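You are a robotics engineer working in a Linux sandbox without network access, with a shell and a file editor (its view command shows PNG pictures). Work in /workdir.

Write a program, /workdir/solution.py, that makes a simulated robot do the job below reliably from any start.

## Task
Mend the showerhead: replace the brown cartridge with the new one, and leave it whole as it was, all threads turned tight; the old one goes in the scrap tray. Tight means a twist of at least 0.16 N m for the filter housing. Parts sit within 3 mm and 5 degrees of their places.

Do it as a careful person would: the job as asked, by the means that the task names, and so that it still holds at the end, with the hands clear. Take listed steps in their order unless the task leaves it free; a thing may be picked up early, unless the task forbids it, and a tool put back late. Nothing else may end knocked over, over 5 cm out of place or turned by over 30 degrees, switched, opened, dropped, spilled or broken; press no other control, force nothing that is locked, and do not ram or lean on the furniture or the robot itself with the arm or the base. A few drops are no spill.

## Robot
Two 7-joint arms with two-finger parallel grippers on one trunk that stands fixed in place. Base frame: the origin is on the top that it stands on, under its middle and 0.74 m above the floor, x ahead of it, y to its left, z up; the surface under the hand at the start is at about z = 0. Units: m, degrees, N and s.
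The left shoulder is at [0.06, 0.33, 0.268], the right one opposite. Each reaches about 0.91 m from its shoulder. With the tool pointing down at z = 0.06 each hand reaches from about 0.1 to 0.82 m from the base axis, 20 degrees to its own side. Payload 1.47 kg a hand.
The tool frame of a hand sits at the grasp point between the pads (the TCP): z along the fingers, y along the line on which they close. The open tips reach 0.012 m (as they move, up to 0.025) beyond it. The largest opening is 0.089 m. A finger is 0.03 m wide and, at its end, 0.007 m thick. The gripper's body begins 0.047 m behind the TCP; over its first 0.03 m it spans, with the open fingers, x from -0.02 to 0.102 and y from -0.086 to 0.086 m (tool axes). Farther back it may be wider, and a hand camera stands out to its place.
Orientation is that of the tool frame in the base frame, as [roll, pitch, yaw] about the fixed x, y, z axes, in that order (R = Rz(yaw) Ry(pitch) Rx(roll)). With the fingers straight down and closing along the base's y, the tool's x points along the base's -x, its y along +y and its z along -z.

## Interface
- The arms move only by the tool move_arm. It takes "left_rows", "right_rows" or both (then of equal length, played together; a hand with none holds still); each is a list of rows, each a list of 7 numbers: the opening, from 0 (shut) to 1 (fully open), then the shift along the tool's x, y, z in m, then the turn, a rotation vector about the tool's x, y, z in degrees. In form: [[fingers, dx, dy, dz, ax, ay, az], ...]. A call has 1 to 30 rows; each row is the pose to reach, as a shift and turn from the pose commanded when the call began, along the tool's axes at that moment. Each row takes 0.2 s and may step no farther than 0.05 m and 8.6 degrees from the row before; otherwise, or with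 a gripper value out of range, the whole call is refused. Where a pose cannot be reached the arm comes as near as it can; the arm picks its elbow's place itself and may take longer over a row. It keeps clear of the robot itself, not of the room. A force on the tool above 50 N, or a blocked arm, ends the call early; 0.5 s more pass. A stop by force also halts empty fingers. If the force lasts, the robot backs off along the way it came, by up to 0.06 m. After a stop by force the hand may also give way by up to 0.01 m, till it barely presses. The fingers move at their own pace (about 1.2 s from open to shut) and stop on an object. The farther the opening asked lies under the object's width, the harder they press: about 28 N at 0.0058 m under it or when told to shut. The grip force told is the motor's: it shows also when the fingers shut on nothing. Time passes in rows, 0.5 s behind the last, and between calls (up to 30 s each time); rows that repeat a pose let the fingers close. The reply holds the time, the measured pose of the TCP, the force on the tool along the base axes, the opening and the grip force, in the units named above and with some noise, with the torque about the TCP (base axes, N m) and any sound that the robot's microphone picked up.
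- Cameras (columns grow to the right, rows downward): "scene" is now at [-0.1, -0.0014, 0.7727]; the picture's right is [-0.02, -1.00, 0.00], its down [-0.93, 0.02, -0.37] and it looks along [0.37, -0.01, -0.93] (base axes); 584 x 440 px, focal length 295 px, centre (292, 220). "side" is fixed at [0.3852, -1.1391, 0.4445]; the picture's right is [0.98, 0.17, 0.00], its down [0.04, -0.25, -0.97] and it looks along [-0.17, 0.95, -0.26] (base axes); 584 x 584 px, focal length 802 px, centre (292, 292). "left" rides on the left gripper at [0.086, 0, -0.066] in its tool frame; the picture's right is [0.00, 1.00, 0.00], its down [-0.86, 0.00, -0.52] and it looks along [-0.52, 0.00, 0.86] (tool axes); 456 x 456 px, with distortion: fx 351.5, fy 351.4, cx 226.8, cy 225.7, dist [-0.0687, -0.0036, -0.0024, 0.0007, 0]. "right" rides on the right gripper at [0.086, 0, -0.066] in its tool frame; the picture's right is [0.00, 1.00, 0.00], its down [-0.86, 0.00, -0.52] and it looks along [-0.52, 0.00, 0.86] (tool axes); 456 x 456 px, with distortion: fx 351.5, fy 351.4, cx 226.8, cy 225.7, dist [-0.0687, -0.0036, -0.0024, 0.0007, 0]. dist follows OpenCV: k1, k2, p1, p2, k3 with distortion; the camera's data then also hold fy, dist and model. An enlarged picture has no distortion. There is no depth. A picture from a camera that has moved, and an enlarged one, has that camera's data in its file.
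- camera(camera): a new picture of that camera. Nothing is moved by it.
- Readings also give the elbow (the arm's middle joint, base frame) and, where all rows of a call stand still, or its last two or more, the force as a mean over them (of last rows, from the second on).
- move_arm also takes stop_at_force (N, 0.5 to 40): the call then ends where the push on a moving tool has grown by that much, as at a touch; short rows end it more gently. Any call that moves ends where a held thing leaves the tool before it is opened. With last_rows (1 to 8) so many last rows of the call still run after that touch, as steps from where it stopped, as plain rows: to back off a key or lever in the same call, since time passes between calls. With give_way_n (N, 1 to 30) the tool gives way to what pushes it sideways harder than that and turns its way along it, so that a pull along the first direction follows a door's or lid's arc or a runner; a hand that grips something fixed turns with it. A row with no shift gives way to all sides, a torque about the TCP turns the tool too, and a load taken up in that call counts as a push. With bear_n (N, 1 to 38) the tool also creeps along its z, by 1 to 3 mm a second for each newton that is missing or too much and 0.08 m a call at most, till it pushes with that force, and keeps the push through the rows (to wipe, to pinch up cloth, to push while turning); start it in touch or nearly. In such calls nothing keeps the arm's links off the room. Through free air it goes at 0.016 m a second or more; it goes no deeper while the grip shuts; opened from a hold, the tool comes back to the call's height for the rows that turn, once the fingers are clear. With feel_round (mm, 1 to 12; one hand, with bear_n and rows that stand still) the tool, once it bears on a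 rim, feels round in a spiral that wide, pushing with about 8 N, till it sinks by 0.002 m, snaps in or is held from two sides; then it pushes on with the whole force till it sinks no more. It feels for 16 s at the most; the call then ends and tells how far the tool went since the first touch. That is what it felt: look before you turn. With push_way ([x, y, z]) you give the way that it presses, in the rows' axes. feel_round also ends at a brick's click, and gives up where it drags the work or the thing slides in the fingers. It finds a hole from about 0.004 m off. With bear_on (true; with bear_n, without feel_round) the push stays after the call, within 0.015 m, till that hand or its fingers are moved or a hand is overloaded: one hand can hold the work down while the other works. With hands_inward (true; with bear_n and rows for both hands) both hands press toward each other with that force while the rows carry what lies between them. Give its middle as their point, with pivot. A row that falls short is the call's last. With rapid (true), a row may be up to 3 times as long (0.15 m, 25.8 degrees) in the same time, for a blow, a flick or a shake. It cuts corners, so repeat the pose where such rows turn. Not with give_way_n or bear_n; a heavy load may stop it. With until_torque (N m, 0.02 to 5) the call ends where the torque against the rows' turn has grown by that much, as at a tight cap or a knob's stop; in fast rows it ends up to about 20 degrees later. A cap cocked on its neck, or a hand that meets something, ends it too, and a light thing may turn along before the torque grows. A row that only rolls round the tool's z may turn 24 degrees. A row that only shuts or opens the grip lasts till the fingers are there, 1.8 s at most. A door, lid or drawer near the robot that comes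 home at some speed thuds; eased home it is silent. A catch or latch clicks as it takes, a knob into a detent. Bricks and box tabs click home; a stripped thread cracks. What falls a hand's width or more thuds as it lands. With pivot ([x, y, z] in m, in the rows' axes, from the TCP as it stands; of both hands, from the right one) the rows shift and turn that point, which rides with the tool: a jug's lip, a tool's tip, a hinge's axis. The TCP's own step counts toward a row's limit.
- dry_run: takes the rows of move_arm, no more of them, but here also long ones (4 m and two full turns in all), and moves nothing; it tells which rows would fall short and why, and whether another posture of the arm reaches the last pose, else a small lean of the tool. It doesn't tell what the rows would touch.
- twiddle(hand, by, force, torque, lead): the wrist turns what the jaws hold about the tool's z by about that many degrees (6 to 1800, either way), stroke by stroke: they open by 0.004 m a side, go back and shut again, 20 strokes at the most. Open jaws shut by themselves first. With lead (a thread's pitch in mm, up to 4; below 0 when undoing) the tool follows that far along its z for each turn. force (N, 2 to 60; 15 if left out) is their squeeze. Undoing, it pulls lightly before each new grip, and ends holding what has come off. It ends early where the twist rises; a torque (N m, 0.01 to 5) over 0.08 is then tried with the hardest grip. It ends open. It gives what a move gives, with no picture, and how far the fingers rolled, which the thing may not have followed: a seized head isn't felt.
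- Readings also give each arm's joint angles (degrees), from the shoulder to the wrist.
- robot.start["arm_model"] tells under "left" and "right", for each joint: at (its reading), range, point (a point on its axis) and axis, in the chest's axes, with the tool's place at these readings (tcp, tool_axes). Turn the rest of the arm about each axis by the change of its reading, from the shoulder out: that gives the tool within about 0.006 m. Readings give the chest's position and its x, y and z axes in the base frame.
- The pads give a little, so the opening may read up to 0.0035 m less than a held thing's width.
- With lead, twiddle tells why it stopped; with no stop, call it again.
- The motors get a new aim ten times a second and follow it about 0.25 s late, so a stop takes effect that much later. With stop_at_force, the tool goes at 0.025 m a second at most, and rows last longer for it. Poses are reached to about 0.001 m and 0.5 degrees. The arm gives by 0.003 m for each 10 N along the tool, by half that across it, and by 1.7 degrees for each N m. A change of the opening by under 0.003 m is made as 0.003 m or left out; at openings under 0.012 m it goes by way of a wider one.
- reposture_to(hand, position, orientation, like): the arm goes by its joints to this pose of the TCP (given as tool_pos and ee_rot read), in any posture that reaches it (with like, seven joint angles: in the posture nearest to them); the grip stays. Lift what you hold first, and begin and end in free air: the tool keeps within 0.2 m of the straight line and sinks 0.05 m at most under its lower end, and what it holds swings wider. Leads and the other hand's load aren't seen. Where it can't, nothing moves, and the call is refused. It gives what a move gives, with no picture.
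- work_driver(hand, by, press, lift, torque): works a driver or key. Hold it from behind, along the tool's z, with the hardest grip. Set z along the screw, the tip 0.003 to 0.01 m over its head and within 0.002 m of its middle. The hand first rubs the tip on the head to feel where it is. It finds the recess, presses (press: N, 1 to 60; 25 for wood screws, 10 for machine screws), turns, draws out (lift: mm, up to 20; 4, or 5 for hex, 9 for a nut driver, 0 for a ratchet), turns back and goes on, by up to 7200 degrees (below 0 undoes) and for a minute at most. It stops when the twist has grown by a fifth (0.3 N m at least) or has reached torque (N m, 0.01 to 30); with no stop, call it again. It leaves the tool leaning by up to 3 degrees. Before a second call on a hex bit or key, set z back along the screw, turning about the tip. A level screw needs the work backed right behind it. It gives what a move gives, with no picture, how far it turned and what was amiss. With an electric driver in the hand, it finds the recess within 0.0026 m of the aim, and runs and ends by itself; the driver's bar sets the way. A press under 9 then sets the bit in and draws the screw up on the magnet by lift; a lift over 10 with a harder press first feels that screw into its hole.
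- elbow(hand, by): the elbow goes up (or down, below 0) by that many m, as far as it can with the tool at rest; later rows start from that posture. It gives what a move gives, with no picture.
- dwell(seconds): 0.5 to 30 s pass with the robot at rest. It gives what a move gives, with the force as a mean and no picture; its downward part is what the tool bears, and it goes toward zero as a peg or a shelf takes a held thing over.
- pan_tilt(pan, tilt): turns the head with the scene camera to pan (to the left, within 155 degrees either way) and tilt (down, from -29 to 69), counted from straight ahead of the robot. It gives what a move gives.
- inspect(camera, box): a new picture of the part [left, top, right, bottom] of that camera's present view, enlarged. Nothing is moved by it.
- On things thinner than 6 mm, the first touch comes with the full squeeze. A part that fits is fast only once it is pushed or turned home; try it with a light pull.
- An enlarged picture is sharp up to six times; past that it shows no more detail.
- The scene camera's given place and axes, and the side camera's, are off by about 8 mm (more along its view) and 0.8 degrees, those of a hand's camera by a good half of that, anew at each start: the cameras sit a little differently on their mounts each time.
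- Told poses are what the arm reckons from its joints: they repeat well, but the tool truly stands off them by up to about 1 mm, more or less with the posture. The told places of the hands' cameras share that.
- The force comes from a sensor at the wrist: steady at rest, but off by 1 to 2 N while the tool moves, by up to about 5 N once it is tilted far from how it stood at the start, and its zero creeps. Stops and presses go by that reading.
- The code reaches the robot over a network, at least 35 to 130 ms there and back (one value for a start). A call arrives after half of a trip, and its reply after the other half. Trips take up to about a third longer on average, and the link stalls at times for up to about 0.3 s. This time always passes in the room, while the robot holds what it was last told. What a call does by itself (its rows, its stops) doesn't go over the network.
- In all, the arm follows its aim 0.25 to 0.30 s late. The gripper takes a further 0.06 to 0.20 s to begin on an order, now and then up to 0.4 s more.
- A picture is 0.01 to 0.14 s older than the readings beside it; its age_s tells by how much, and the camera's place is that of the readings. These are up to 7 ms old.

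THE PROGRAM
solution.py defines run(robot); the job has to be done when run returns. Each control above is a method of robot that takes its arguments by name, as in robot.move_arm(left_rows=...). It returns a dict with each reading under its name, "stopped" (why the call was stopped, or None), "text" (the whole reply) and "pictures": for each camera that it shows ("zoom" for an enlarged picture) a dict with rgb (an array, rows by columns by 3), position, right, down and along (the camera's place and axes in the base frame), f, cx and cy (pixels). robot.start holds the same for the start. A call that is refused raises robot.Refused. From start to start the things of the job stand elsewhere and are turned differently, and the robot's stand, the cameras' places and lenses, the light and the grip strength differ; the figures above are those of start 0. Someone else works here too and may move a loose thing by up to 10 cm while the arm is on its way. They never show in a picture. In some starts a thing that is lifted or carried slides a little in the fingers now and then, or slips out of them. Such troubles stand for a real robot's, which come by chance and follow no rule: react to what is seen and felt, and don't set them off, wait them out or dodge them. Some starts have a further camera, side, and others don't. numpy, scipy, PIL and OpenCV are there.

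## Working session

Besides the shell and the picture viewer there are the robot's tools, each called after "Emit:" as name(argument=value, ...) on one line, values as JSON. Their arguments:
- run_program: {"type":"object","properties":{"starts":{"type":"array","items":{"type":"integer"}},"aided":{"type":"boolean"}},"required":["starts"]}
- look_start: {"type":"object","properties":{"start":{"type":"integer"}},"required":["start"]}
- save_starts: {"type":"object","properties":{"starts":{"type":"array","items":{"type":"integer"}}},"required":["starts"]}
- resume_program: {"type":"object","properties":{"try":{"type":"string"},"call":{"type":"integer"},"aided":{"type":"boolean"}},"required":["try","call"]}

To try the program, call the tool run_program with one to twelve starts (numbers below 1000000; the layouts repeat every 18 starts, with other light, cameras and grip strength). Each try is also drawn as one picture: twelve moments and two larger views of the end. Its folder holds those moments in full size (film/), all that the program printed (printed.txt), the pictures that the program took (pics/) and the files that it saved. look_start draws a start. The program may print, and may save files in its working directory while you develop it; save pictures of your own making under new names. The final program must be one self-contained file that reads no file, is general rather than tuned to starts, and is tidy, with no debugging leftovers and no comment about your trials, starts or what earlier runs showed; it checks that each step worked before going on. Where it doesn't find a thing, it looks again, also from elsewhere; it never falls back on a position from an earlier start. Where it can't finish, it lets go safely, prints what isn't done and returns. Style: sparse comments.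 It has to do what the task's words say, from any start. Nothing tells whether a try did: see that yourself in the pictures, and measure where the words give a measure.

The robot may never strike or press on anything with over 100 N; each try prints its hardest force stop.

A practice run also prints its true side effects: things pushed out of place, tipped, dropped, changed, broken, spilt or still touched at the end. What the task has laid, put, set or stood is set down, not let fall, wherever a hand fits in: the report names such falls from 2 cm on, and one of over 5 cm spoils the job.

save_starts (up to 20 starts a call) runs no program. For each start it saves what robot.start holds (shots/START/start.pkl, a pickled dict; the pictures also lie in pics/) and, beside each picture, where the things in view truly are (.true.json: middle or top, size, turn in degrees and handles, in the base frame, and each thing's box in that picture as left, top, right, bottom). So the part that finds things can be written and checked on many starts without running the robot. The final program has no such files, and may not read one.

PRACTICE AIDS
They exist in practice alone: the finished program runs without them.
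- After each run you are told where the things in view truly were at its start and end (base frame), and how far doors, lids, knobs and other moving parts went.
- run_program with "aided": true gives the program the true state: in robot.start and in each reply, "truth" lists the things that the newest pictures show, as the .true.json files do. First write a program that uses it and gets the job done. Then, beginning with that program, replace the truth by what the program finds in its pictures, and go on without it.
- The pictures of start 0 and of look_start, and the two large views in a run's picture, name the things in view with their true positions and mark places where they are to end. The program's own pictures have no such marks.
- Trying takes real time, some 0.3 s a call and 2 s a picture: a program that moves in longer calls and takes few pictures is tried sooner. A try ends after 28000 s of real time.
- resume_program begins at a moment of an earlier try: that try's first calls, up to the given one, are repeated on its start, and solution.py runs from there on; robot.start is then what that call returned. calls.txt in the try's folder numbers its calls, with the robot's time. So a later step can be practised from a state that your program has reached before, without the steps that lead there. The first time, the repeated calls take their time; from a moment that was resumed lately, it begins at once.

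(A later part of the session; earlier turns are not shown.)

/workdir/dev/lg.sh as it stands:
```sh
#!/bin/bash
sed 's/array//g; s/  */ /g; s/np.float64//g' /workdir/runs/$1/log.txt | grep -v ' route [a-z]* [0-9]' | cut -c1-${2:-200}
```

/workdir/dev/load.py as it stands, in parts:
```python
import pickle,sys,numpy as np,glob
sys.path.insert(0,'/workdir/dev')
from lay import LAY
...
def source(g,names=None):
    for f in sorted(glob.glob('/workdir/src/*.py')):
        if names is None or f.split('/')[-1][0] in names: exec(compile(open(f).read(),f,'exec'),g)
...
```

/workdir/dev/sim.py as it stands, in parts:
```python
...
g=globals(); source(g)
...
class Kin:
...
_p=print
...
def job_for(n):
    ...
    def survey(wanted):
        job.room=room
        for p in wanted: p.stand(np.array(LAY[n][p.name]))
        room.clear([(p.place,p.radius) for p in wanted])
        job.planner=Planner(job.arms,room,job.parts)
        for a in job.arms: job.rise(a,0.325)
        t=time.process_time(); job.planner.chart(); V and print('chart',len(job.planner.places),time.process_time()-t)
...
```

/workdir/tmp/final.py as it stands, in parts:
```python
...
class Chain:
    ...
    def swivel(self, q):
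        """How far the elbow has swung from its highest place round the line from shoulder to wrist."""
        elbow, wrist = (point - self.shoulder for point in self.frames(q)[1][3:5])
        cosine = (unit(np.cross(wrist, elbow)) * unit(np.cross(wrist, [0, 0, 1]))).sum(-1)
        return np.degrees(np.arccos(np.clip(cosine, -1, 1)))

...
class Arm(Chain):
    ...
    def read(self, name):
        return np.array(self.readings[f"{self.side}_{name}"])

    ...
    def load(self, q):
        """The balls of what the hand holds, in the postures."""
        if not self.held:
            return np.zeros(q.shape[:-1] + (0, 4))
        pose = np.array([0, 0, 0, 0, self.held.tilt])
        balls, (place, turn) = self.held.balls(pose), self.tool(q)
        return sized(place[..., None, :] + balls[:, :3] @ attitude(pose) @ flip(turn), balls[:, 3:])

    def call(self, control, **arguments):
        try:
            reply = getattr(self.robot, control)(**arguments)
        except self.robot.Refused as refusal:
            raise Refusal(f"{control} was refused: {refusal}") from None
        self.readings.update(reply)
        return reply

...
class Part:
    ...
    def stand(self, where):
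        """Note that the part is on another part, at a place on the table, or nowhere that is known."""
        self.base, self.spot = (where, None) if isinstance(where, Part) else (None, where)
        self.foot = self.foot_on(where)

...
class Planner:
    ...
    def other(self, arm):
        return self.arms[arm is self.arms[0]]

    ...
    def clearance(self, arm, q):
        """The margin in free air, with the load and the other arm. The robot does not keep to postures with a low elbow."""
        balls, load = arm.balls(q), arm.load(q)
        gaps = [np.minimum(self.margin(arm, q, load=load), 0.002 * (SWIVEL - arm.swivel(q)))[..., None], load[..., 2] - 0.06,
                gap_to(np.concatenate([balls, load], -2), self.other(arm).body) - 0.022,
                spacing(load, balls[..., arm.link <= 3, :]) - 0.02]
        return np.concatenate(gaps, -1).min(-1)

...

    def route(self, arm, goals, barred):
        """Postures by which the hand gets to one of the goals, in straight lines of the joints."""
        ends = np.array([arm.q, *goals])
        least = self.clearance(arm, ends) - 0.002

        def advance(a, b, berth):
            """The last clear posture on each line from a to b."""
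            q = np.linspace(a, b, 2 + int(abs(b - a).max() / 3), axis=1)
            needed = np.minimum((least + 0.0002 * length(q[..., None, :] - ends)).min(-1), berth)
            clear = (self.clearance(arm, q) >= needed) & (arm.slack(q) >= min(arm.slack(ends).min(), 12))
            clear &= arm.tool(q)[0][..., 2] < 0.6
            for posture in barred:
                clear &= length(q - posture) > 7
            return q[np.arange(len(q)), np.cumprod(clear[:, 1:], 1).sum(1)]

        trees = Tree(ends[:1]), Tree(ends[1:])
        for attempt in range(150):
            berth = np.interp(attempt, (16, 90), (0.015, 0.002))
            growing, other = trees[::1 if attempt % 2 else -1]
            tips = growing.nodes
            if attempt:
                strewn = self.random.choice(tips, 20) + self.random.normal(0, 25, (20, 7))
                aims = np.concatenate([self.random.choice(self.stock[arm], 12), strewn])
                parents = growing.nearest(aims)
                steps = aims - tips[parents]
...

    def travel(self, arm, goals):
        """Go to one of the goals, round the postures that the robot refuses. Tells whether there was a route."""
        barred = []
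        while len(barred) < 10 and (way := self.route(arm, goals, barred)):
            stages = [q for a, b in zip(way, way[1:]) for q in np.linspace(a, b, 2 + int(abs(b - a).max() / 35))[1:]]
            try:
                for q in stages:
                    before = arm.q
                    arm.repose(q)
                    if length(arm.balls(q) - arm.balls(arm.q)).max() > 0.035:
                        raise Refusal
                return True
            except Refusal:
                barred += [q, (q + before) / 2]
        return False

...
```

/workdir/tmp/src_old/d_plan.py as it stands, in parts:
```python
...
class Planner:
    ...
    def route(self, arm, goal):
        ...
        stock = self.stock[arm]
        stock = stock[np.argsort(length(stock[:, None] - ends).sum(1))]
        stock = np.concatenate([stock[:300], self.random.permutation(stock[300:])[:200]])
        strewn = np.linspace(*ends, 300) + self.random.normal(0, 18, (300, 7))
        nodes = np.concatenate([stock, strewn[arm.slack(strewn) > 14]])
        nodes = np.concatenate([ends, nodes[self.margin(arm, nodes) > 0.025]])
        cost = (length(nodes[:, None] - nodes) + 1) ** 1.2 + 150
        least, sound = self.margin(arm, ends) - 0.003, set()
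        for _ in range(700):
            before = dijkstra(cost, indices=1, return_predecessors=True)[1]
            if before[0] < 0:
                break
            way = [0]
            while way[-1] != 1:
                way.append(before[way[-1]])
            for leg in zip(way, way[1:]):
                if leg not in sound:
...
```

```bash
cd /workdir; dev/lg.sh 034_start23 190 | awk '/^#(2[6-9]|3[0-9]|4[0-9])[0-9] /{p=1} p'; echo; dev/lg.sh 034_start20 190 | tail -22; dev/lg.sh 034_start20 190 | grep -E 'bench|REFUS|OFF'
```

```text
#266 land left None z 0.0425 d -0.3 [-0.4 -0.3 7.8]
#275 transfer brown cartridge ('right', 'scrap tray', 'tilt', 15.0, '', 'ease 0.017', ([-144., -144., -144., -144., -144., -144.]), ([0.1646, 0.1315, 0.1315, 0.1315, 0.0645, 0.19 ])) 0.1s
#287 locate scrap tray right [0.291 0.368] err [ 1. -0.] z 0.172 None
 held brown cartridge back,side,z [ -5.7 0.1 -33. ] tilt 0
#294 land right brown cartridge z 0.0645 d 0.0 [-0.2 0. 2.6]
#299 locate brown cartridge right [0.2904 0.3676] err [-0.6 -0.4] z 0.231 0
#299 transfer new cartridge ('left', ([0.31, 0.22]), 'tilt', 15, '', 'ease 0.014', ([152., 152., 152., 184., 216., 216., 216.]), ([0.19 , 0.0575, 0.1725, 0.1725, 0.1725, 0.0575, 0.19 ])) 8.7
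#300 route right None 3.1s
#300 route right None 3.2s
#318 begin left [ 0.1222 0.0373 0.1897 -568.5257 14.9 ] dq 1.0 ease 0.014 None
#319 locate new cartridge left [0.1544 0.0192] err [ 0.4 -0.8] z 0.231 0
#323 locate new cartridge left None err None z 0.137 0
#328 OFF left 18 [-19.3, -1.1, -31.6, 123.3, -103.7, -83.0, 52.9] [ -2. -2. -49. 123. -104. -82. 53.]
#336 locate new cartridge left [0.1552 0.017 ] err [ 1.2 -3. ] z 0.494 0
#336 Trying again: the new cartridge has moved.
#340 transfer new cartridge ('left', ([0.31, 0.22]), 'tilt', 15, 'swing', 'ease 0.011', ([152., 152., 152.]), ([0.19 , 0.0575, 0.19 ])) 5.8s
#344 begin left [ 0.124 0.0341 0.1899 -568.0787 15.2002] dq 3.0 ease 0.011 None
#345 locate new cartridge left [0.1544 0.0196] err [ 0.4 -0.4] z 0.231 0
#349 locate new cartridge left None err None z 0.138 0
#353 locate new cartridge left [0.1548 0.0174] err [ 0.8 -2.6] z 0.494 0
#353 Trying again: the new cartridge has moved.
#357 transfer new cartridge ('left', ([0.31, 0.22]), 'tilt', 15, '', 'ease 0.011', ([152., 152., 152., 184., 216., 216., 216.]), ([0.19 , 0.0575, 0.1725, 0.1725, 0.1725, 0.0575, 0.19 ])) 5.4
#358 route right None 3.8s
#358 route right None 3.7s
#375 begin left [ 0.1232 0.0341 0.1904 -568.5259 15. ] dq 1.0 ease 0.011 None
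#376 locate new cartridge left [0.154 0.0192] err [ 0. -0.8] z 0.231 0
#380 locate new cartridge left None err None z 0.139 0
#390 locate new cartridge left [0.155 0.017] err [ 1. -3.] z 0.494 0
#390 Trying again: the new cartridge has moved.
#394 transfer new cartridge ('left', ([0.31, 0.22]), 'tilt', 15, '', 'ease 0.011', ([152., 152., 152., 184., 216., 216., 216.]), ([0.19 , 0.0575, 0.1725, 0.1725, 0.1725, 0.0575, 0.19 ])) 5.8
#395 route right None 3.6s
#395 route right None 3.7s
#409 begin left [ 0.1239 0.0339 0.1898 -568.7 15. ] dq 1.0 ease 0.011 None
#410 locate new cartridge left [0.1542 0.019 ] err [ 0.2 -1. ] z 0.231 0
#414 locate new cartridge left [0.155 0.0186] err [ 1. -1.4] z 0.139 0
#419 transfer new cartridge ('left', ([0.31, 0.22]), 'tilt', 15, 'swing', 'ease 0.015', ([-569., -569.]), ([0.0575, 0.19 ])) 6.5s
#419 route right None 3.9s
#426 route right None 3.5s
#426 route right None 3.6s
#426 route right None 4.1s
#426 Stopped: the right arm could not make way. Not done: put in the new cartridge; press the new cartridge home; put back the vitamin cartridge and the strainer; put on the filter housing; 
#428 transfer new cartridge ('left', ([0.13, 0.07]), 'tilt', 15, 'swing', 'ease 0.026', ([-569.]), ([0.1899])) 0.5s
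#428 route right None 4.0s
#428 route right None 4.3s
#428 route right None 4.0s
#433 land left new cartridge z 0.0575 d 0.2 [-0.2 -0.9 3.6]

#640 twist 0.29 yaw -85.4 [-1.5 2.3 16.6]
#641 twist 0.25 yaw -85.4 [-0.5 -0.5 11.6]
#642 twist 0.22 yaw -85.4 [ 0.4 -3.4 5.8]
#643 twist 0.13 yaw -85.4 [ 0.7 -4.4 3.7]
#644 twist 0.12 yaw -85.4 [-0.5 -2.9 3. ]
#645 twist 0.11 yaw -85.4 [-0.5 -3.1 2.8]
#647 transfer spray head ('right', ([0.1562, 0.2252]), 'tilt', 15, '', 'ease 0.021', ([176., 176., 176., 220., 264., 264., 264.]), ([0.19 , 0.1005, 0.1155, 0.1155, 0.1155, 0.1005, 0.19 ])) 3
#653 route right None 4.2s
#654 route right None 3.9s
#654 Trying again: the right arm found no route.
#658 transfer spray head ('right', ([0.1562, 0.2252]), 'tilt', 15, '', 'ease 0.021', ([260., 260., 260., 262., 264., 264., 264.]), ([0.19 , 0.1005, 0.1155, 0.1155, 0.1155, 0.1005, 0.19 ])) 3
#659 route right None 4.1s
#660 route right None 3.8s
#660 Trying again: the right arm found no route.
#664 transfer spray head ('right', ([0.1562, 0.2252]), 'tilt', 15, '', 'ease 0.019', ([308., 308., 308., 286., 264., 264., 264.]), ([0.19 , 0.1005, 0.1155, 0.1155, 0.1155, 0.1005, 0.19 ])) 3
#665 route right None 3.9s
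#666 route right None 3.8s
#666 Trying again: the right arm found no route.
#670 transfer spray head ('right', ([0.1562, 0.2252]), 'tilt', 15, '', 'ease 0.010', ([92., 92., 92., 46., 0., 0., 0.]), ([0.19 , 0.1005, 0.1155, 0.1155, 0.1155, 0.1005, 0.19 ])) 3.8s
#671 route right None 3.9s
#672 route right None 3.8s
#672 Stopped: the right arm found no route. Not done: stand the showerhead in its place.
#79 bench [0.1562 0.2252] [ 0.22 -0.14] 41.9s
#206 OFF right 17 [79.1, 1.5, -43.4, 103.5, -11.3, 92.3, 132.7] [ 96. 2. -61. 103. -10. 92. 132.]
#249 OFF right 20 [76.4, -1.4, -37.9, 114.2, -31.1, 65.0, 100.1] [ 56. -1. -18. 114. -31. 65. 100.]
#293 OFF left 16 [34.5, 0.8, 8.1, 97.4, -2.3, 67.5, 18.1] [51. 1. -8. 97. -2. 68. 18.]
#346 REFUSED reposture_to it found no way there; nothing moved left L [91.6, -30.1, -32.1, 133.9, 101.1, -20.1, -38.5] R [-19.2, -14.9, 42.2, 116.9, -156.1, -66.2, -59.7] like [73.4, -30.3, 
#347 REFUSED reposture_to it found no way there; nothing moved left L [91.6, -30.1, -32.1, 133.9, 101.1, -20.1, -38.5] R [-19.2, -14.9, 42.2, 116.9, -156.1, -66.2, -59.7] like [60.8, -32.6, 
#348 REFUSED reposture_to it found no way there; nothing moved left L [91.6, -30.1, -32.1, 133.9, 101.1, -20.1, -38.5] R [-19.2, -14.9, 42.2, 116.9, -156.1, -66.2, -59.7] like [72.6, -32.8, 
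#349 REFUSED reposture_to it found no way there; nothing moved left L [91.6, -30.1, -32.1, 133.9, 101.1, -20.1, -38.5] R [-19.2, -14.9, 42.2, 116.9, -156.1, -66.2, -59.7] like [73.9, -26.7, 
#502 REFUSED reposture_to it found no way there; nothing moved right L [69.3, 7.0, 1.9, 114.8, 0.0, 58.1, -120.6] R [77.9, -1.0, 59.4, 121.8, 52.6, 13.0, -64.8] like [93.4, -2.6, 36.2, 124.6
#503 REFUSED reposture_to it found no way there; nothing moved right L [69.3, 7.0, 1.9, 114.8, 0.0, 58.1, -120.6] R [77.9, -1.0, 59.4, 121.8, 52.6, 13.0, -64.8] like [86.7, 1.6, 46.9, 112.7,
#505 REFUSED reposture_to it found no way there; nothing moved right L [69.3, 7.0, 1.9, 114.8, 0.0, 58.1, -120.6] R [76.1, -0.3, 58.3, 117.7, 44.8, 24.1, -46.9] like [77.6, 0.6, 53.8, 113.4,
```

```bash
cd /workdir; ls runs | tail -7; ls runs/034_start26 2>/dev/null; dev/lg.sh 034_start21 190 | awk '/^#42[5-9] /{p=1} /^#6[3-9][0-9]/{p=0} p'; python dev/looks.py 034_start21:357 034_start23:323,349,414,319; cat dev/looks.py
```

```text
033_start11
033_start9
034_start19
034_start20
034_start21
034_start23
034_start24
#425 land right new cartridge z 0.0800 d 27.5 [ 1.1 -3.3 15.8]
#427 transfer new cartridge ('right', ([ 0.28, -0.11]), 'tilt', 0, 'swing', 'ease 0.032', ([168.]), ([0.1894])) 0.6s
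#433 begin right [ 0.2801 -0.11 0.1899 192.2 0.1 ] dq 1.0 ease 0.032 None
#439 land right new cartridge z 0.0560 d 2.7 [-0.4 -0.7 3.8]
#443 locate new cartridge right [ 0.2713 -0.111 ] err [-1.7 0. ] z 0.253 0
#443 transfer new cartridge ('left', 'spray head', 'tilt', 0, '', 'ease 0.028', ([36., 36., 36., 30., 24., 24., 24.]), ([0.19 , 0.056, 0.127, 0.127, 0.127, 0.08 , 0.19 ])) 0.7s
#462 begin left [ 0.2712 -0.1115 0.1898 35.8997 -0.2 ] dq 3.0 ease 0.028 None
#463 locate new cartridge left [ 0.2739 -0.1082] err [0.9 2.8] z 0.265 0
#467 locate new cartridge left [ 0.2731 -0.1096] err [0.1 1.4] z 0.171 0
#472 transfer new cartridge ('left', 'spray head', 'tilt', 0, '', 'ease 0.028', ([36., 36., 30., 24., 24., 24.]), ([0.056, 0.127, 0.127, 0.127, 0.08 , 0.19 ])) 0.1s
#483 locate spray head left [ 0.11 -0.1502] err [1. 1.8] z 0.203 0
 held new cartridge back,side,z [ -0.1 0.2 -33.1] tilt 0
#500 land left new cartridge z 0.0800 d 4.5 [ 0.6 6.2 17.2]
#509 begin left [ 0.1097 -0.1502 0.1899 23.9 0.2 ] dq 0.0 ease 0.048 None
#510 locate spray head left [ 0.1116 -0.1486] err [1.6 1.4] z 0.265 0
#519 land left None z 0.1025 d -0.5 [ 0.2 4.7 14.1]
#522 transfer vitamin cartridge ('left', 'spray head', 'tilt', 0, '', 'ease 0.014', ([312., 312., 312., 300., 288., 288., 288.]), ([0.19 , 0.0265, 0.1195, 0.1195, 0.1195, 0.0985, 0.19 ])) 0.
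#529 begin left [ 0.2192 -0.1698 0.1908 -47.9007 -0.1 ] dq 2.0 ease 0.014 None
#530 locate vitamin cartridge left [ 0.2184 -0.1701] err [ 0.4 -1.1] z 0.267 0
#534 locate vitamin cartridge left [ 0.218 -0.1701] err [ 0. -1.1] z 0.142 0
#539 transfer vitamin cartridge ('left', 'spray head', 'tilt', 0, '', 'ease 0.020', ([-48., -48., -48., -48., -48., -48.]), ([0.0265, 0.1195, 0.1195, 0.1195, 0.0985, 0.19 ])) 0.1s
#547 locate spray head left [ 0.11 -0.151] err [ 0. -1.] z 0.195 0
 held vitamin cartridge back,side,z [ -0.7 -0.5 -14.7] tilt 0
#555 land left vitamin cartridge z 0.0985 d 0.3 [ 0.2 -0.7 2.5]
#561 transfer filter housing ('left', 'spray head', 'tilt', 0, '', 'ease 0.027', ([336., 336., 336., 360., 384., 384., 384.]), ([0.19 , 0.055, 0.176, 0.176, 0.176, 0.099, 0.19 ])) 0.5s
#565 begin left [ 0.2202 -0.2597 0.1901 -24.1 0.3 ] dq 3.0 ease 0.027 None
#566 locate filter housing left [ 0.2201 -0.2596] err [ 1.1 -0.6] z 0.265 0
#570 locate filter housing left [ 0.2195 -0.2592] err [ 0.5 -0.2] z 0.188 0
#575 transfer filter housing ('left', 'spray head', 'tilt', 0, '', 'ease 0.027', ([-24., -24., -0., 24., 24., 24.]), ([0.055, 0.176, 0.176, 0.176, 0.099, 0.19 ])) 0.1s
#580 locate spray head left [ 0.1118 -0.1482] err [1.8 1.8] z 0.251 0
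 held filter housing back,side,z [ -1. 0.1 -16.1] tilt 0
#587 land left filter housing z 0.1085 d 4.8 [-2. 0. 3.3]
#595 land left filter housing z 0.1085 d 7.3 [0. 0.7 3.4]
#603 land left filter housing z 0.1085 d 6.9 [0.1 0.8 3.6]
#609 land left filter housing z 0.1085 d 7.0 [0.2 0.6 3.3]
#614 land left filter housing z 0.1085 d 4.5 [ 1.4 -0.1 2.8]
#620 land left filter housing z 0.1085 d 7.0 [ 0.2 -1.1 2.8]
#625 land left filter housing z 0.1085 d 7.0 [0.2 0.4 3.2]
import pickle,sys,cv2,numpy as np
def show(items,cols=4,size=400):
    ims=[]
    for run,n in items:
        for l in pickle.load(open(f'/workdir/runs/{run}/looks.pkl','rb')):
            if l['n']==n:
                im=cv2.cvtColor(l['rgb'],cv2.COLOR_RGB2BGR).copy(); name,K,pl,ax=l['cam']
                h=np.unpackbits(l['hidden'])[:im.shape[0]*im.shape[1]].reshape(im.shape[:2])
                cs,_=cv2.findContours(h,cv2.RETR_LIST,cv2.CHAIN_APPROX_NONE); cv2.drawContours(im,cs,-1,(255,255,0),1)
                if l['place'] is not None:
                    p=K@ax@(np.array([*l['place'],l['foot']])-pl); cv2.drawMarker(im,(int(p[0]/p[2]),int(p[1]/p[2])),(0,255,0) if l['found'] else (0,0,255))
                im=cv2.resize(im,(size,size)); cv2.putText(im,f"{run[4:]} #{n} {l['name']}",(4,14),0,0.5,(0,255,255),1); ims.append(im); break
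    while len(ims)%cols: ims.append(0*ims[0])
    cv2.imwrite('/workdir/tmp/v.png',np.vstack([np.hstack(ims[i:i+cols]) for i in range(0,len(ims),cols)]))
if __name__=='__main__':
    items=[]
    for a in sys.argv[1:]:
        r,ns=a.split(':'); items+=[(r,int(n)) for n in ns.split(',')]
    show(items,min(4,len(items)))
```

View /workdir/tmp/v.png

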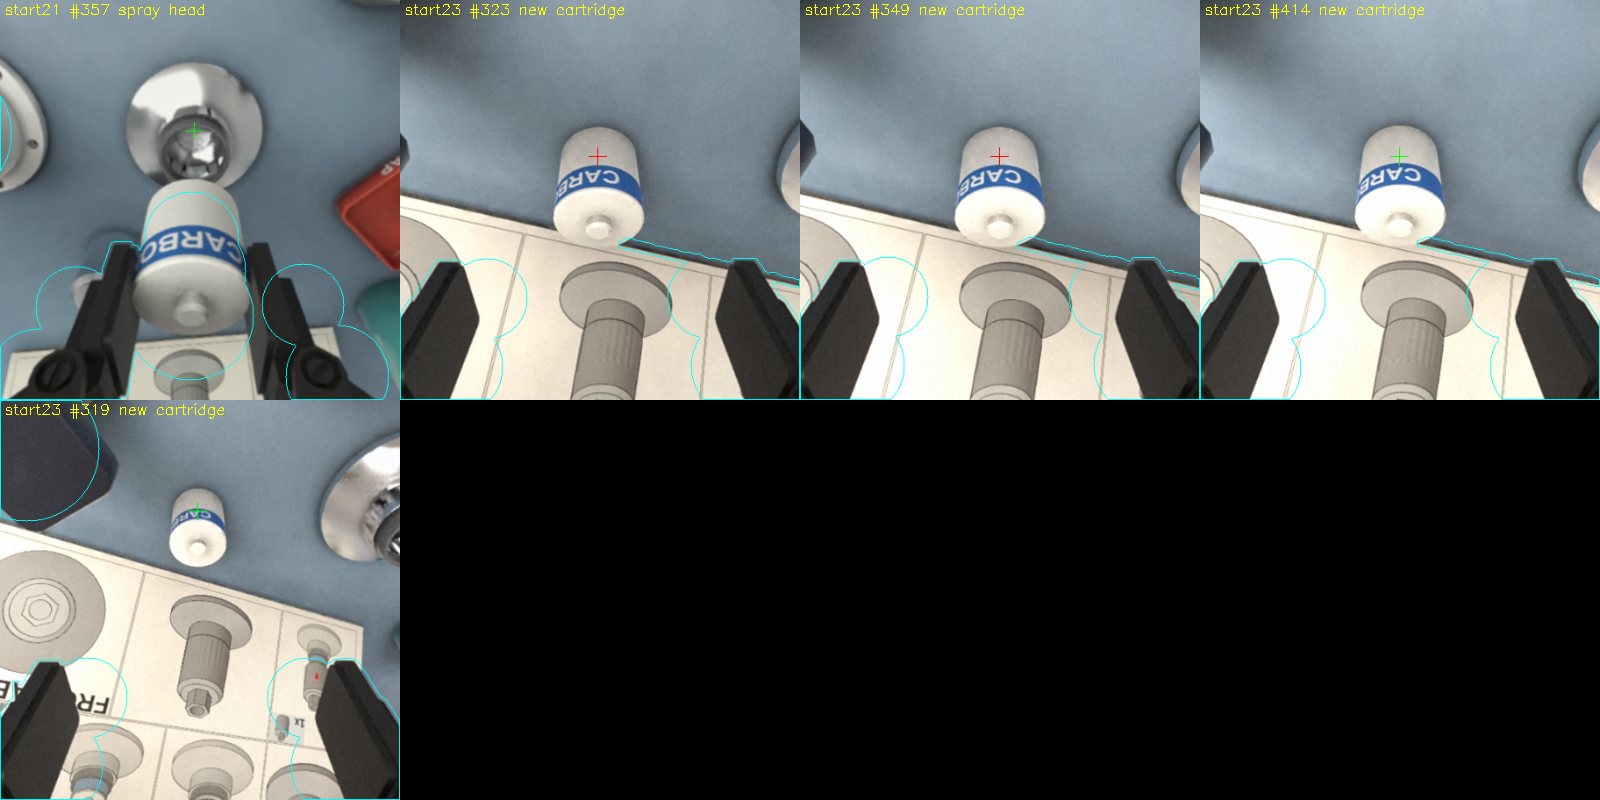

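```bash
cd /workdir; ls tmp/fail_*.pkl | wc -l; cat dev/fake.py; cat dev/load.py; cat > tmp/rf.py <<'E'
import sys; sys.path.insert(0,'/workdir/dev')
import sim; from sim import *
import glob, inspect
src=''.join(open(f).read() for f in sorted(glob.glob('/workdir/src/*.py')))
def variant(rep):
    import re,textwrap
    s=src[src.index('    def route(self'):src.index('    def travel(self')]
    for a,b in rep: s=s.replace(a,b)
    d={}; exec(textwrap.dedent(s),sim.g,d); return d['route']
base=variant([]); long_=variant([('range(150)','range(700)')])
for f in sorted(glob.glob('/workdir/tmp/fail_*.pkl'))[int(sys.argv[1])::2]:
    n,qs,ps,side,goals=pickle.load(open(f,'rb'))
    job=job_for(n); job.survey([job.head,job.tray,job.new]); pl=job.planner
    for a,q in zip(job.arms,qs): a.robot.q[a.side]=q
    job.call('dwell')
    for p,(place,foot) in zip(job.parts,ps): p.stand(place); p.foot=foot
    arm=job.arms[side=='right']; out=[]
    t=time.process_time(); out.append(('long',long_(pl,arm,goals,[]) is not None))
    sim.g['SWIVEL']=200; out.append(('noswivel',base(pl,arm,goals,[]) is not None)); sim.g['SWIVEL']=57
    o=pl.other(arm); cls=type(o); o.__class__=type('X',(cls,),dict(body=np.array([[9,9,9,0.01]])))
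    out.append(('alone',base(pl,arm,goals,[]) is not None))
    _p(f[13:],side,arm.q.round(),goals[0].round(),len(goals),'sw %d'%arm.swivel(arm.q),'clr %.3f %.3f'%(pl.clearance(arm,arm.q),pl.clearance(arm,np.array(goals)).max()),[k for k,v in out if v],flush=True) if (_p:=sim._p) else 0
E
export OMP_NUM_THREADS=1 OPENBLAS_NUM_THREADS=1; (timeout 560 python tmp/rf.py 0 > tmp/rf0.txt 2>&1 &) ; timeout 560 python tmp/rf.py 1 > tmp/rf1.txt 2>&1; cat tmp/rf0.txt tmp/rf1.txt | sed 's/  */ /g' | sort
```

```text
35
from load import *
import time
def world(g,n):
    G=type('G',(),g); st,log=survey(n); rd=dict(st); robot=Fake(st)
    arms=[g['Arm'](robot,rd,s) for s in('left','right')]; M={a.side:g['Mount'](a) for a in arms}
    View,GRID=g['View'],g['GRID']
    for s in M: M[s].correct(View(s,st['pictures'][s]))
    V=[]
    for c,p,r in log[:-1]:
        rd.update(r); v=View(c,p)
        if c in M: v=M[c].correct(v)
        v.hide(np.vstack([g['TRUNK']]+[a.body[a.link<6] if a.side==c else a.body for a in arms])); V.append(v)
    near=GRID[(abs(GRID[...,0]-0.1)<0.12)&(abs(GRID[...,1])<0.3)]
    tone=np.median(np.concatenate([v.tones(near) for v in V[:5]]),0)
    for v in V[:5]: v.mark_table(tone)
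    room=g['Room'](V[:5])
    for v in V[5:]: v.mark_table(np.median(v.tones(GRID[room.space>0.02]),0)); room.carve(v)
    room.clear()
    for a in arms: a.tare()
    return st,rd,arms,room,V
def parts(g):
    Part,Head,Tray=g['Part'],g['Head'],g['Tray']
    head=Head("spray head",g['PALE'],0.055,(0.01,0.01),0.024,0.099,0.0575)
    housing=Part("housing",g['PALE'],0.029,(0.066,0.066),0.087,0.055,0.0575,0.044); housing.base=head
    old=Part("brown",g['BROWN'],0.021,(0.048,0.048),0.054,0.056,0.041,0.024); old.base=head
    new=Part("new cartridge",g['PALE'],0.021,(0,0.048),0.054,0.056,0.041,0.024)
    tray=Tray("scrap tray",g['RED'],0.09,(0,0),0.022)
    return head,housing,old,new,tray
import pickle,sys,numpy as np,glob
sys.path.insert(0,'/workdir/dev')
from lay import LAY
np.set_printoptions(precision=4,suppress=True,linewidth=170)
def source(g,names=None):
    for f in sorted(glob.glob('/workdir/src/*.py')):
        if names is None or f.split('/')[-1][0] in names: exec(compile(open(f).read(),f,'exec'),g)
class Fake:
    def __init__(s,start): s.start=start
def survey(n):
    return pickle.load(open(f'/workdir/data/survey{n}.pkl','rb'))
fail_10_58.pkl right [ 26. 17. 71. 116. -19. 60. 82.] [ 46. -18. 87. 102. -4. 65. 60.] 12 sw 17 clr 0.028 0.055 ['long', 'noswivel']
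fail_11_68.pkl left [ 29. 50. 53. 77. -14. 109. 36.] [ 96. -21. 42. 105. 17. 95. 36.] 12 sw 38 clr 0.034 0.053 ['long', 'noswivel', 'alone']
fail_12_156.pkl right [ 26. -17. 43. 136. 14. 57. -72.] [ 77. -10. 59. 102. -5. 102. -36.] 5 sw 12 clr 0.045 0.035 ['long']
fail_12_53.pkl right [ 26. 1. 63. 123. -1. 57. 42.] [ 77. -10. 59. 102. -5. 102. -36.] 4 sw 1 clr 0.047 0.035 ['long']
fail_13_109.pkl left [-11. -27. 87. 129. -7. 83. -49.] [ 4. -28. 123. 91. 10. 82. -60.] 12 sw 28 clr 0.046 0.046 ['long']
fail_13_118.pkl left [-63. -15. 87. 99. 4. 89. -60.] [-24. -13. 103. 130. -17. 82. -36.] 1 sw 18 clr 0.024 0.055 ['alone']
fail_13_147.pkl left [ 26. 16. 139. 114. -36. 80. -84.] [-18. 10. 107. 136. -36. 88. -24.] 1 sw 13 clr 0.057 0.029 ['long', 'noswivel', 'alone']
fail_13_150.pkl left [ 26. 16. 139. 114. -36. 80. -84.] [-18. 10. 107. 136. -36. 88. -24.] 1 sw 13 clr 0.057 0.029 ['long']
fail_13_156.pkl left [ 26. 16. 139. 114. -36. 80. -84.] [-20. -49. 45. 150. 44. 84. 36.] 1 sw 13 clr 0.057 0.029 ['long', 'alone']
fail_13_162.pkl left [ 26. 16. 139. 114. -36. 80. -84.] [ -53. -27. 66. 137. -137. -68. -132.] 1 sw 13 clr 0.057 0.052 ['long']
fail_13_227.pkl left [ -59. -40. 106. 102. -123. -73. -101.] [ 30. -27. 94. 112. -153. -75. -12.] 12 sw 40 clr 0.032 0.059 ['long']
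fail_13_279.pkl left [ 98. -6. -52. 102. -19. 86. 108.] [ 79. -11. 70. 105. -18. 75. 84.] 40 sw 6 clr 0.032 0.069 []
fail_13_286.pkl left [ 71. 18. -43. 89. -18. 73. 84.] [ 76. -7. 57. 104. -2. 69. 36.] 40 sw 13 clr 0.028 0.069 ['alone']
fail_13_296.pkl left [ 71. 18. -43. 89. -18. 73. 84.] [ 76. -7. 57. 104. -2. 69. 36.] 12 sw 13 clr 0.028 0.041 []
fail_13_4.pkl left [ 28. 10. 13. 86. -2. 84. -138.] [ 81. -13. 67. 99. 14. 91. -156.] 12 sw 2 clr 0.012 0.039 ['long']
fail_13_45.pkl left [-28. -28. 28. 124. 39. 78. -84.] [ 26. -29. 89. 96. 13. 86. -84.] 12 sw 18 clr 0.066 0.043 []
fail_13_60.pkl left [-35. -27. 20. 118. 22. 80. -60.] [ 98. -15. 45. 122. 14. 68. -60.] 11 sw 14 clr 0.037 0.041 []
fail_13_86.pkl left [ 95. 5. -58. 103. 1. 78. 132.] [ 86. -10. 56. 122. -12. 80. 132.] 12 sw 4 clr 0.038 0.041 []
fail_13_89.pkl left [ 95. 5. -58. 103. 1. 78. 132.] [-17. -28. 94. 131. -5. 79. -48.] 1 sw 4 clr 0.038 0.039 ['alone']
fail_15_110.pkl right [-16. -28. 85. 132. -14. 70. -62.] [ 5. -24. 109. 96. 30. 73. -60.] 12 sw 30 clr 0.054 0.071 ['long', 'noswivel']
fail_15_153.pkl right [-26. -14. 98. 133. -27. 71. -48.] [ 40. 11. 105. 119. -8. 62. -60.] 12 sw 14 clr 0.060 0.071 ['long', 'alone']
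fail_15_203.pkl right [-44. -36. 37. 126. 15. 93. -36.] [ 34. -11. 103. 98. -9. 81. -84.] 3 sw 32 clr 0.043 0.033 []
fail_15_39.pkl right [-22. -35. 55. 141. 31. 64. 96.] [ 34. -11. 103. 98. -9. 81. -84.] 3 sw 32 clr 0.032 0.033 ['long']
fail_15_72.pkl right [ 92. 8. -49. 92. 20. 75. -60.] [ 67. 3. 67. 111. 27. 62. -84.] 12 sw 7 clr 0.022 0.046 []
fail_15_96.pkl right [-19. -29. 20. 126. 5. 57. 12.] [-22. -29. 92. 134. -13. 66. -60.] 1 sw 14 clr 0.024 0.053 ['alone']
fail_17_85.pkl left [-130. 38. 122. 110. -20. 99. 60.] [ 80. 5. 65. 108. 9. 87. 36.] 12 sw 46 clr 0.022 0.081 ['alone']
fail_1_80.pkl left [ 51. 42. 133. 129. -19. 93. -132.] [ 37. 34. 70. 114. -67. 95. -36.] 1 sw 41 clr 0.031 0.030 ['long', 'noswivel']
fail_1_83.pkl left [ 51. 42. 133. 129. -19. 93. -132.] [ 37. 34. 70. 114. -67. 95. -36.] 1 sw 41 clr 0.031 0.030 ['long', 'noswivel']
fail_2_143.pkl right [ 49. 7. -8. 124. 13. 93. 12.] [ 97. -8. 44. 103. -5. 98. -36.] 5 sw 1 clr 0.042 0.032 []
fail_2_28.pkl right [ -23. -52. 65. 139. -148. -72. 79.] [ 95. -10. 41. 114. -153. -75. 84.] 4 sw 53 clr 0.007 0.032 ['long']
fail_2_54.pkl right [ 34. -2. 9. 108. 0. 75. 36.] [ 77. -10. 59. 102. -5. 102. -36.] 4 sw 0 clr 0.021 0.032 []
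fail_2_82.pkl right [ 97. 6. -73. 108. -5. 94. 156.] [-103. 10. -121. 102. -5. 102. -36.] 1 sw 6 clr 0.026 0.028 []
fail_5_72.pkl left [-65. 51. 109. 150. -12. 85. 60.] [ 99. -43. 47. 124. 36. 89. 84.] 4 sw 51 clr 0.012 0.057 ['alone']
fail_8_78.pkl left [-112. 25. 132. 151. 9. 83. 36.] [ 78. -35. 61. 133. 27. 42. 12.] 12 sw 20 clr 0.041 0.080 ['alone']
fail_8_94.pkl right [ 65. 52. 12. 51. -1. 66. 144.] [ 80. 14. 67. 106. -26. 79. 132.] 12 sw 9 clr 0.060 0.056 []
```

```bash
cd /workdir; dev/lg.sh 034_start21 150 | grep -E 'land left (filter|vit)'|tail -5; for r in 034_start19 034_start20 032_start17 032_start11 032_start4 032_start0; do echo $r; dev/lg.sh $r 150 | grep -B2 -E 'land [a-z]* (filter housing z 0.108|vitamin cartridge z 0.098|new cartridge z 0.080)' | grep -v -E '^--|transfer|begin' | sed -E 's/\[ ?[-0-9. ]*\] err/err/' | cut -c1-90; done
```

```text
#637 land left filter housing z 0.1085 d 7.1 [ 0.2 -1.1 3. ]
#643 land left filter housing z 0.1085 d 6.9 [-0.2 -1.2 3. ]
#649 land left filter housing z 0.1085 d 7.0 [0.2 0.6 3.3]
#667 land left filter housing z 0.0550 d 4.6 [-0.5 0.5 3. ]
#700 land left filter housing z 0.1085 d 0.7 [-0.2 -1.4 3.2]
034_start19
#434 locate spray head right err [-0. -0.1] z 0.193 0
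 held new cartridge back,side,z [ 0.1 0.5 -29.5] tilt 1
#441 land right new cartridge z 0.0800 d 0.1 [-3.3 -1.2 19.5]
#489 locate spray head left err [-2.2 -0.7] z 0.189 0
 held vitamin cartridge back,side,z [ 0.8 0.7 -14.7] tilt 1
#497 land left vitamin cartridge z 0.0985 d 4.7 [0.6 1.3 2.6]
#502 land left vitamin cartridge z 0.0985 d 4.5 [2. 0.5 3. ]
#507 land left vitamin cartridge z 0.0985 d 5.4 [0.9 1.9 3.2]
#512 land left vitamin cartridge z 0.0985 d 6.7 [-0.5 -0.7 3. ]
#518 land left vitamin cartridge z 0.0985 d 0.7 [0.2 1. 3.5]
#563 locate spray head right err [-0.8 0.1] z 0.243 0
 held filter housing back,side,z [ 0.3 -1. -11. ] tilt 0
#568 land right filter housing z 0.1085 d 0.3 [-1.8 0.5 3.3]
034_start20
#420 locate spray head left err [0.3 0.9] z 0.180 0
 held new cartridge back,side,z [ -0.8 0.4 -28.9] tilt 0
#438 land left new cartridge z 0.0800 d -0.2 [-0.4 3.4 16.9]
#487 locate spray head left err [0.5 1.5] z 0.173 0
 held vitamin cartridge back,side,z [ -0.3 -0.3 -14.6] tilt 0
#494 land left vitamin cartridge z 0.0985 d 0.7 [ 0.2 -0.9 2.4]
#528 locate spray head left err [0.7 1.5] z 0.230 0
 held filter housing back,side,z [ -0.1 -0.5 -12. ] tilt 0
#535 land left filter housing z 0.1085 d 3.1 [0.1 1.2 3.7]
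032_start17
#396 locate spray head right err [ 0.6 -1. ] z 0.196 0
 held new cartridge back,side,z [ 0.2 -0.2 -29. ] tilt 0
#410 land right new cartridge z 0.0800 d 0.1 [ 0.9 -4.3 15.8]
#460 locate spray head right err [ 0.4 -1.6] z 0.188 0
 held vitamin cartridge back,side,z [ 1.4 -0.2 -15.7] tilt 0
#467 land right vitamin cartridge z 0.0985 d 4.8 [-0.7 2. 3.4]
#474 land right vitamin cartridge z 0.0985 d 6.6 [0. 0.7 2.7]
#479 land right vitamin cartridge z 0.0985 d 4.5 [0.2 1.7 3.5]
#486 land right vitamin cartridge z 0.0985 d 6.3 [0.1 0.7 2.6]
#492 land right vitamin cartridge z 0.0985 d 6.4 [-0.1 0.7 2.6]
#497 land right vitamin cartridge z 0.0985 d 6.7 [ 1. -1. 4.]
#506 land right vitamin cartridge z 0.0985 d 0.4 [0. 0.7 2.6]
#535 locate spray head right err [-0.2 0.2] z 0.245 0
 held filter housing back,side,z [ -0.4 0.4 -11.5] tilt 1
#542 land right filter housing z 0.1085 d -0.1 [-1.4 -1.7 3.3]
032_start11
#294 locate spray head left err [1. 0.8] z 0.196 0
 held new cartridge back,side,z [ -0.7 -0.1 -29.3] tilt 0
#303 land left new cartridge z 0.0800 d 0.2 [-1.8 5.4 17.8]
#351 locate spray head left err [0.8 0.4] z 0.188 0
 held vitamin cartridge back,side,z [ 0.8 -0.3 -14.4] tilt 0
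#359 land left vitamin cartridge z 0.0985 d 0.3 [-0.5 0.3 2.3]
#390 locate spray head left err [1. 0.8] z 0.245 0
 held filter housing back,side,z [ -2.5 -0.3 -11.1] tilt 0
#398 land left filter housing z 0.1085 d 2.1 [-1. 1.1 3.5]
032_start4
#324 locate spray head right err [1.6 0.6] z 0.200 0
 held new cartridge back,side,z [ -0.2 -0.5 -28.7] tilt 0
#341 land right new cartridge z 0.0800 d 0.4 [-1. -4.4 17.5]
#381 locate spray head right err [ 0.2 -0.2] z 0.193 0
 held vitamin cartridge back,side,z [ 0.9 0.4 -14.2] tilt 0
#390 land right vitamin cartridge z 0.0985 d -0.2 [-0.8 -0.6 3.2]
#426 locate spray head right err [-0.8 -0.6] z 0.250 0
 held filter housing back,side,z [ -3.1 0.2 -12.3] tilt 0
#432 land right filter housing z 0.1085 d 2.9 [0.5 0. 3.9]
032_start0
#338 locate spray head left err [0.8 1. ] z 0.194 0
 held new cartridge back,side,z [ 0. -0.2 -28.8] tilt 0
#356 land left new cartridge z 0.0800 d 0.5 [-1.7 5.8 18.7]
#408 locate spray head left err [ 1.6 -1. ] z 0.186 0
 held vitamin cartridge back,side,z [ 2.8 0.4 -13.6] tilt 0
#416 land left vitamin cartridge z 0.0985 d 2.7 [2.1 1.4 3.8]
#421 land left vitamin cartridge z 0.0985 d 5.8 [0.1 1.3 4. ]
#428 land left vitamin cartridge z 0.0985 d -0.3 [-0.2 -1.2 2.2]
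#450 locate spray head left err [ 1.2 -1.2] z 0.243 0
 held filter housing back,side,z [ -0.4 -0.2 -11.6] tilt 1
#460 land left filter housing z 0.1085 d 2.2 [-0.7 -1.2 3.1]
```

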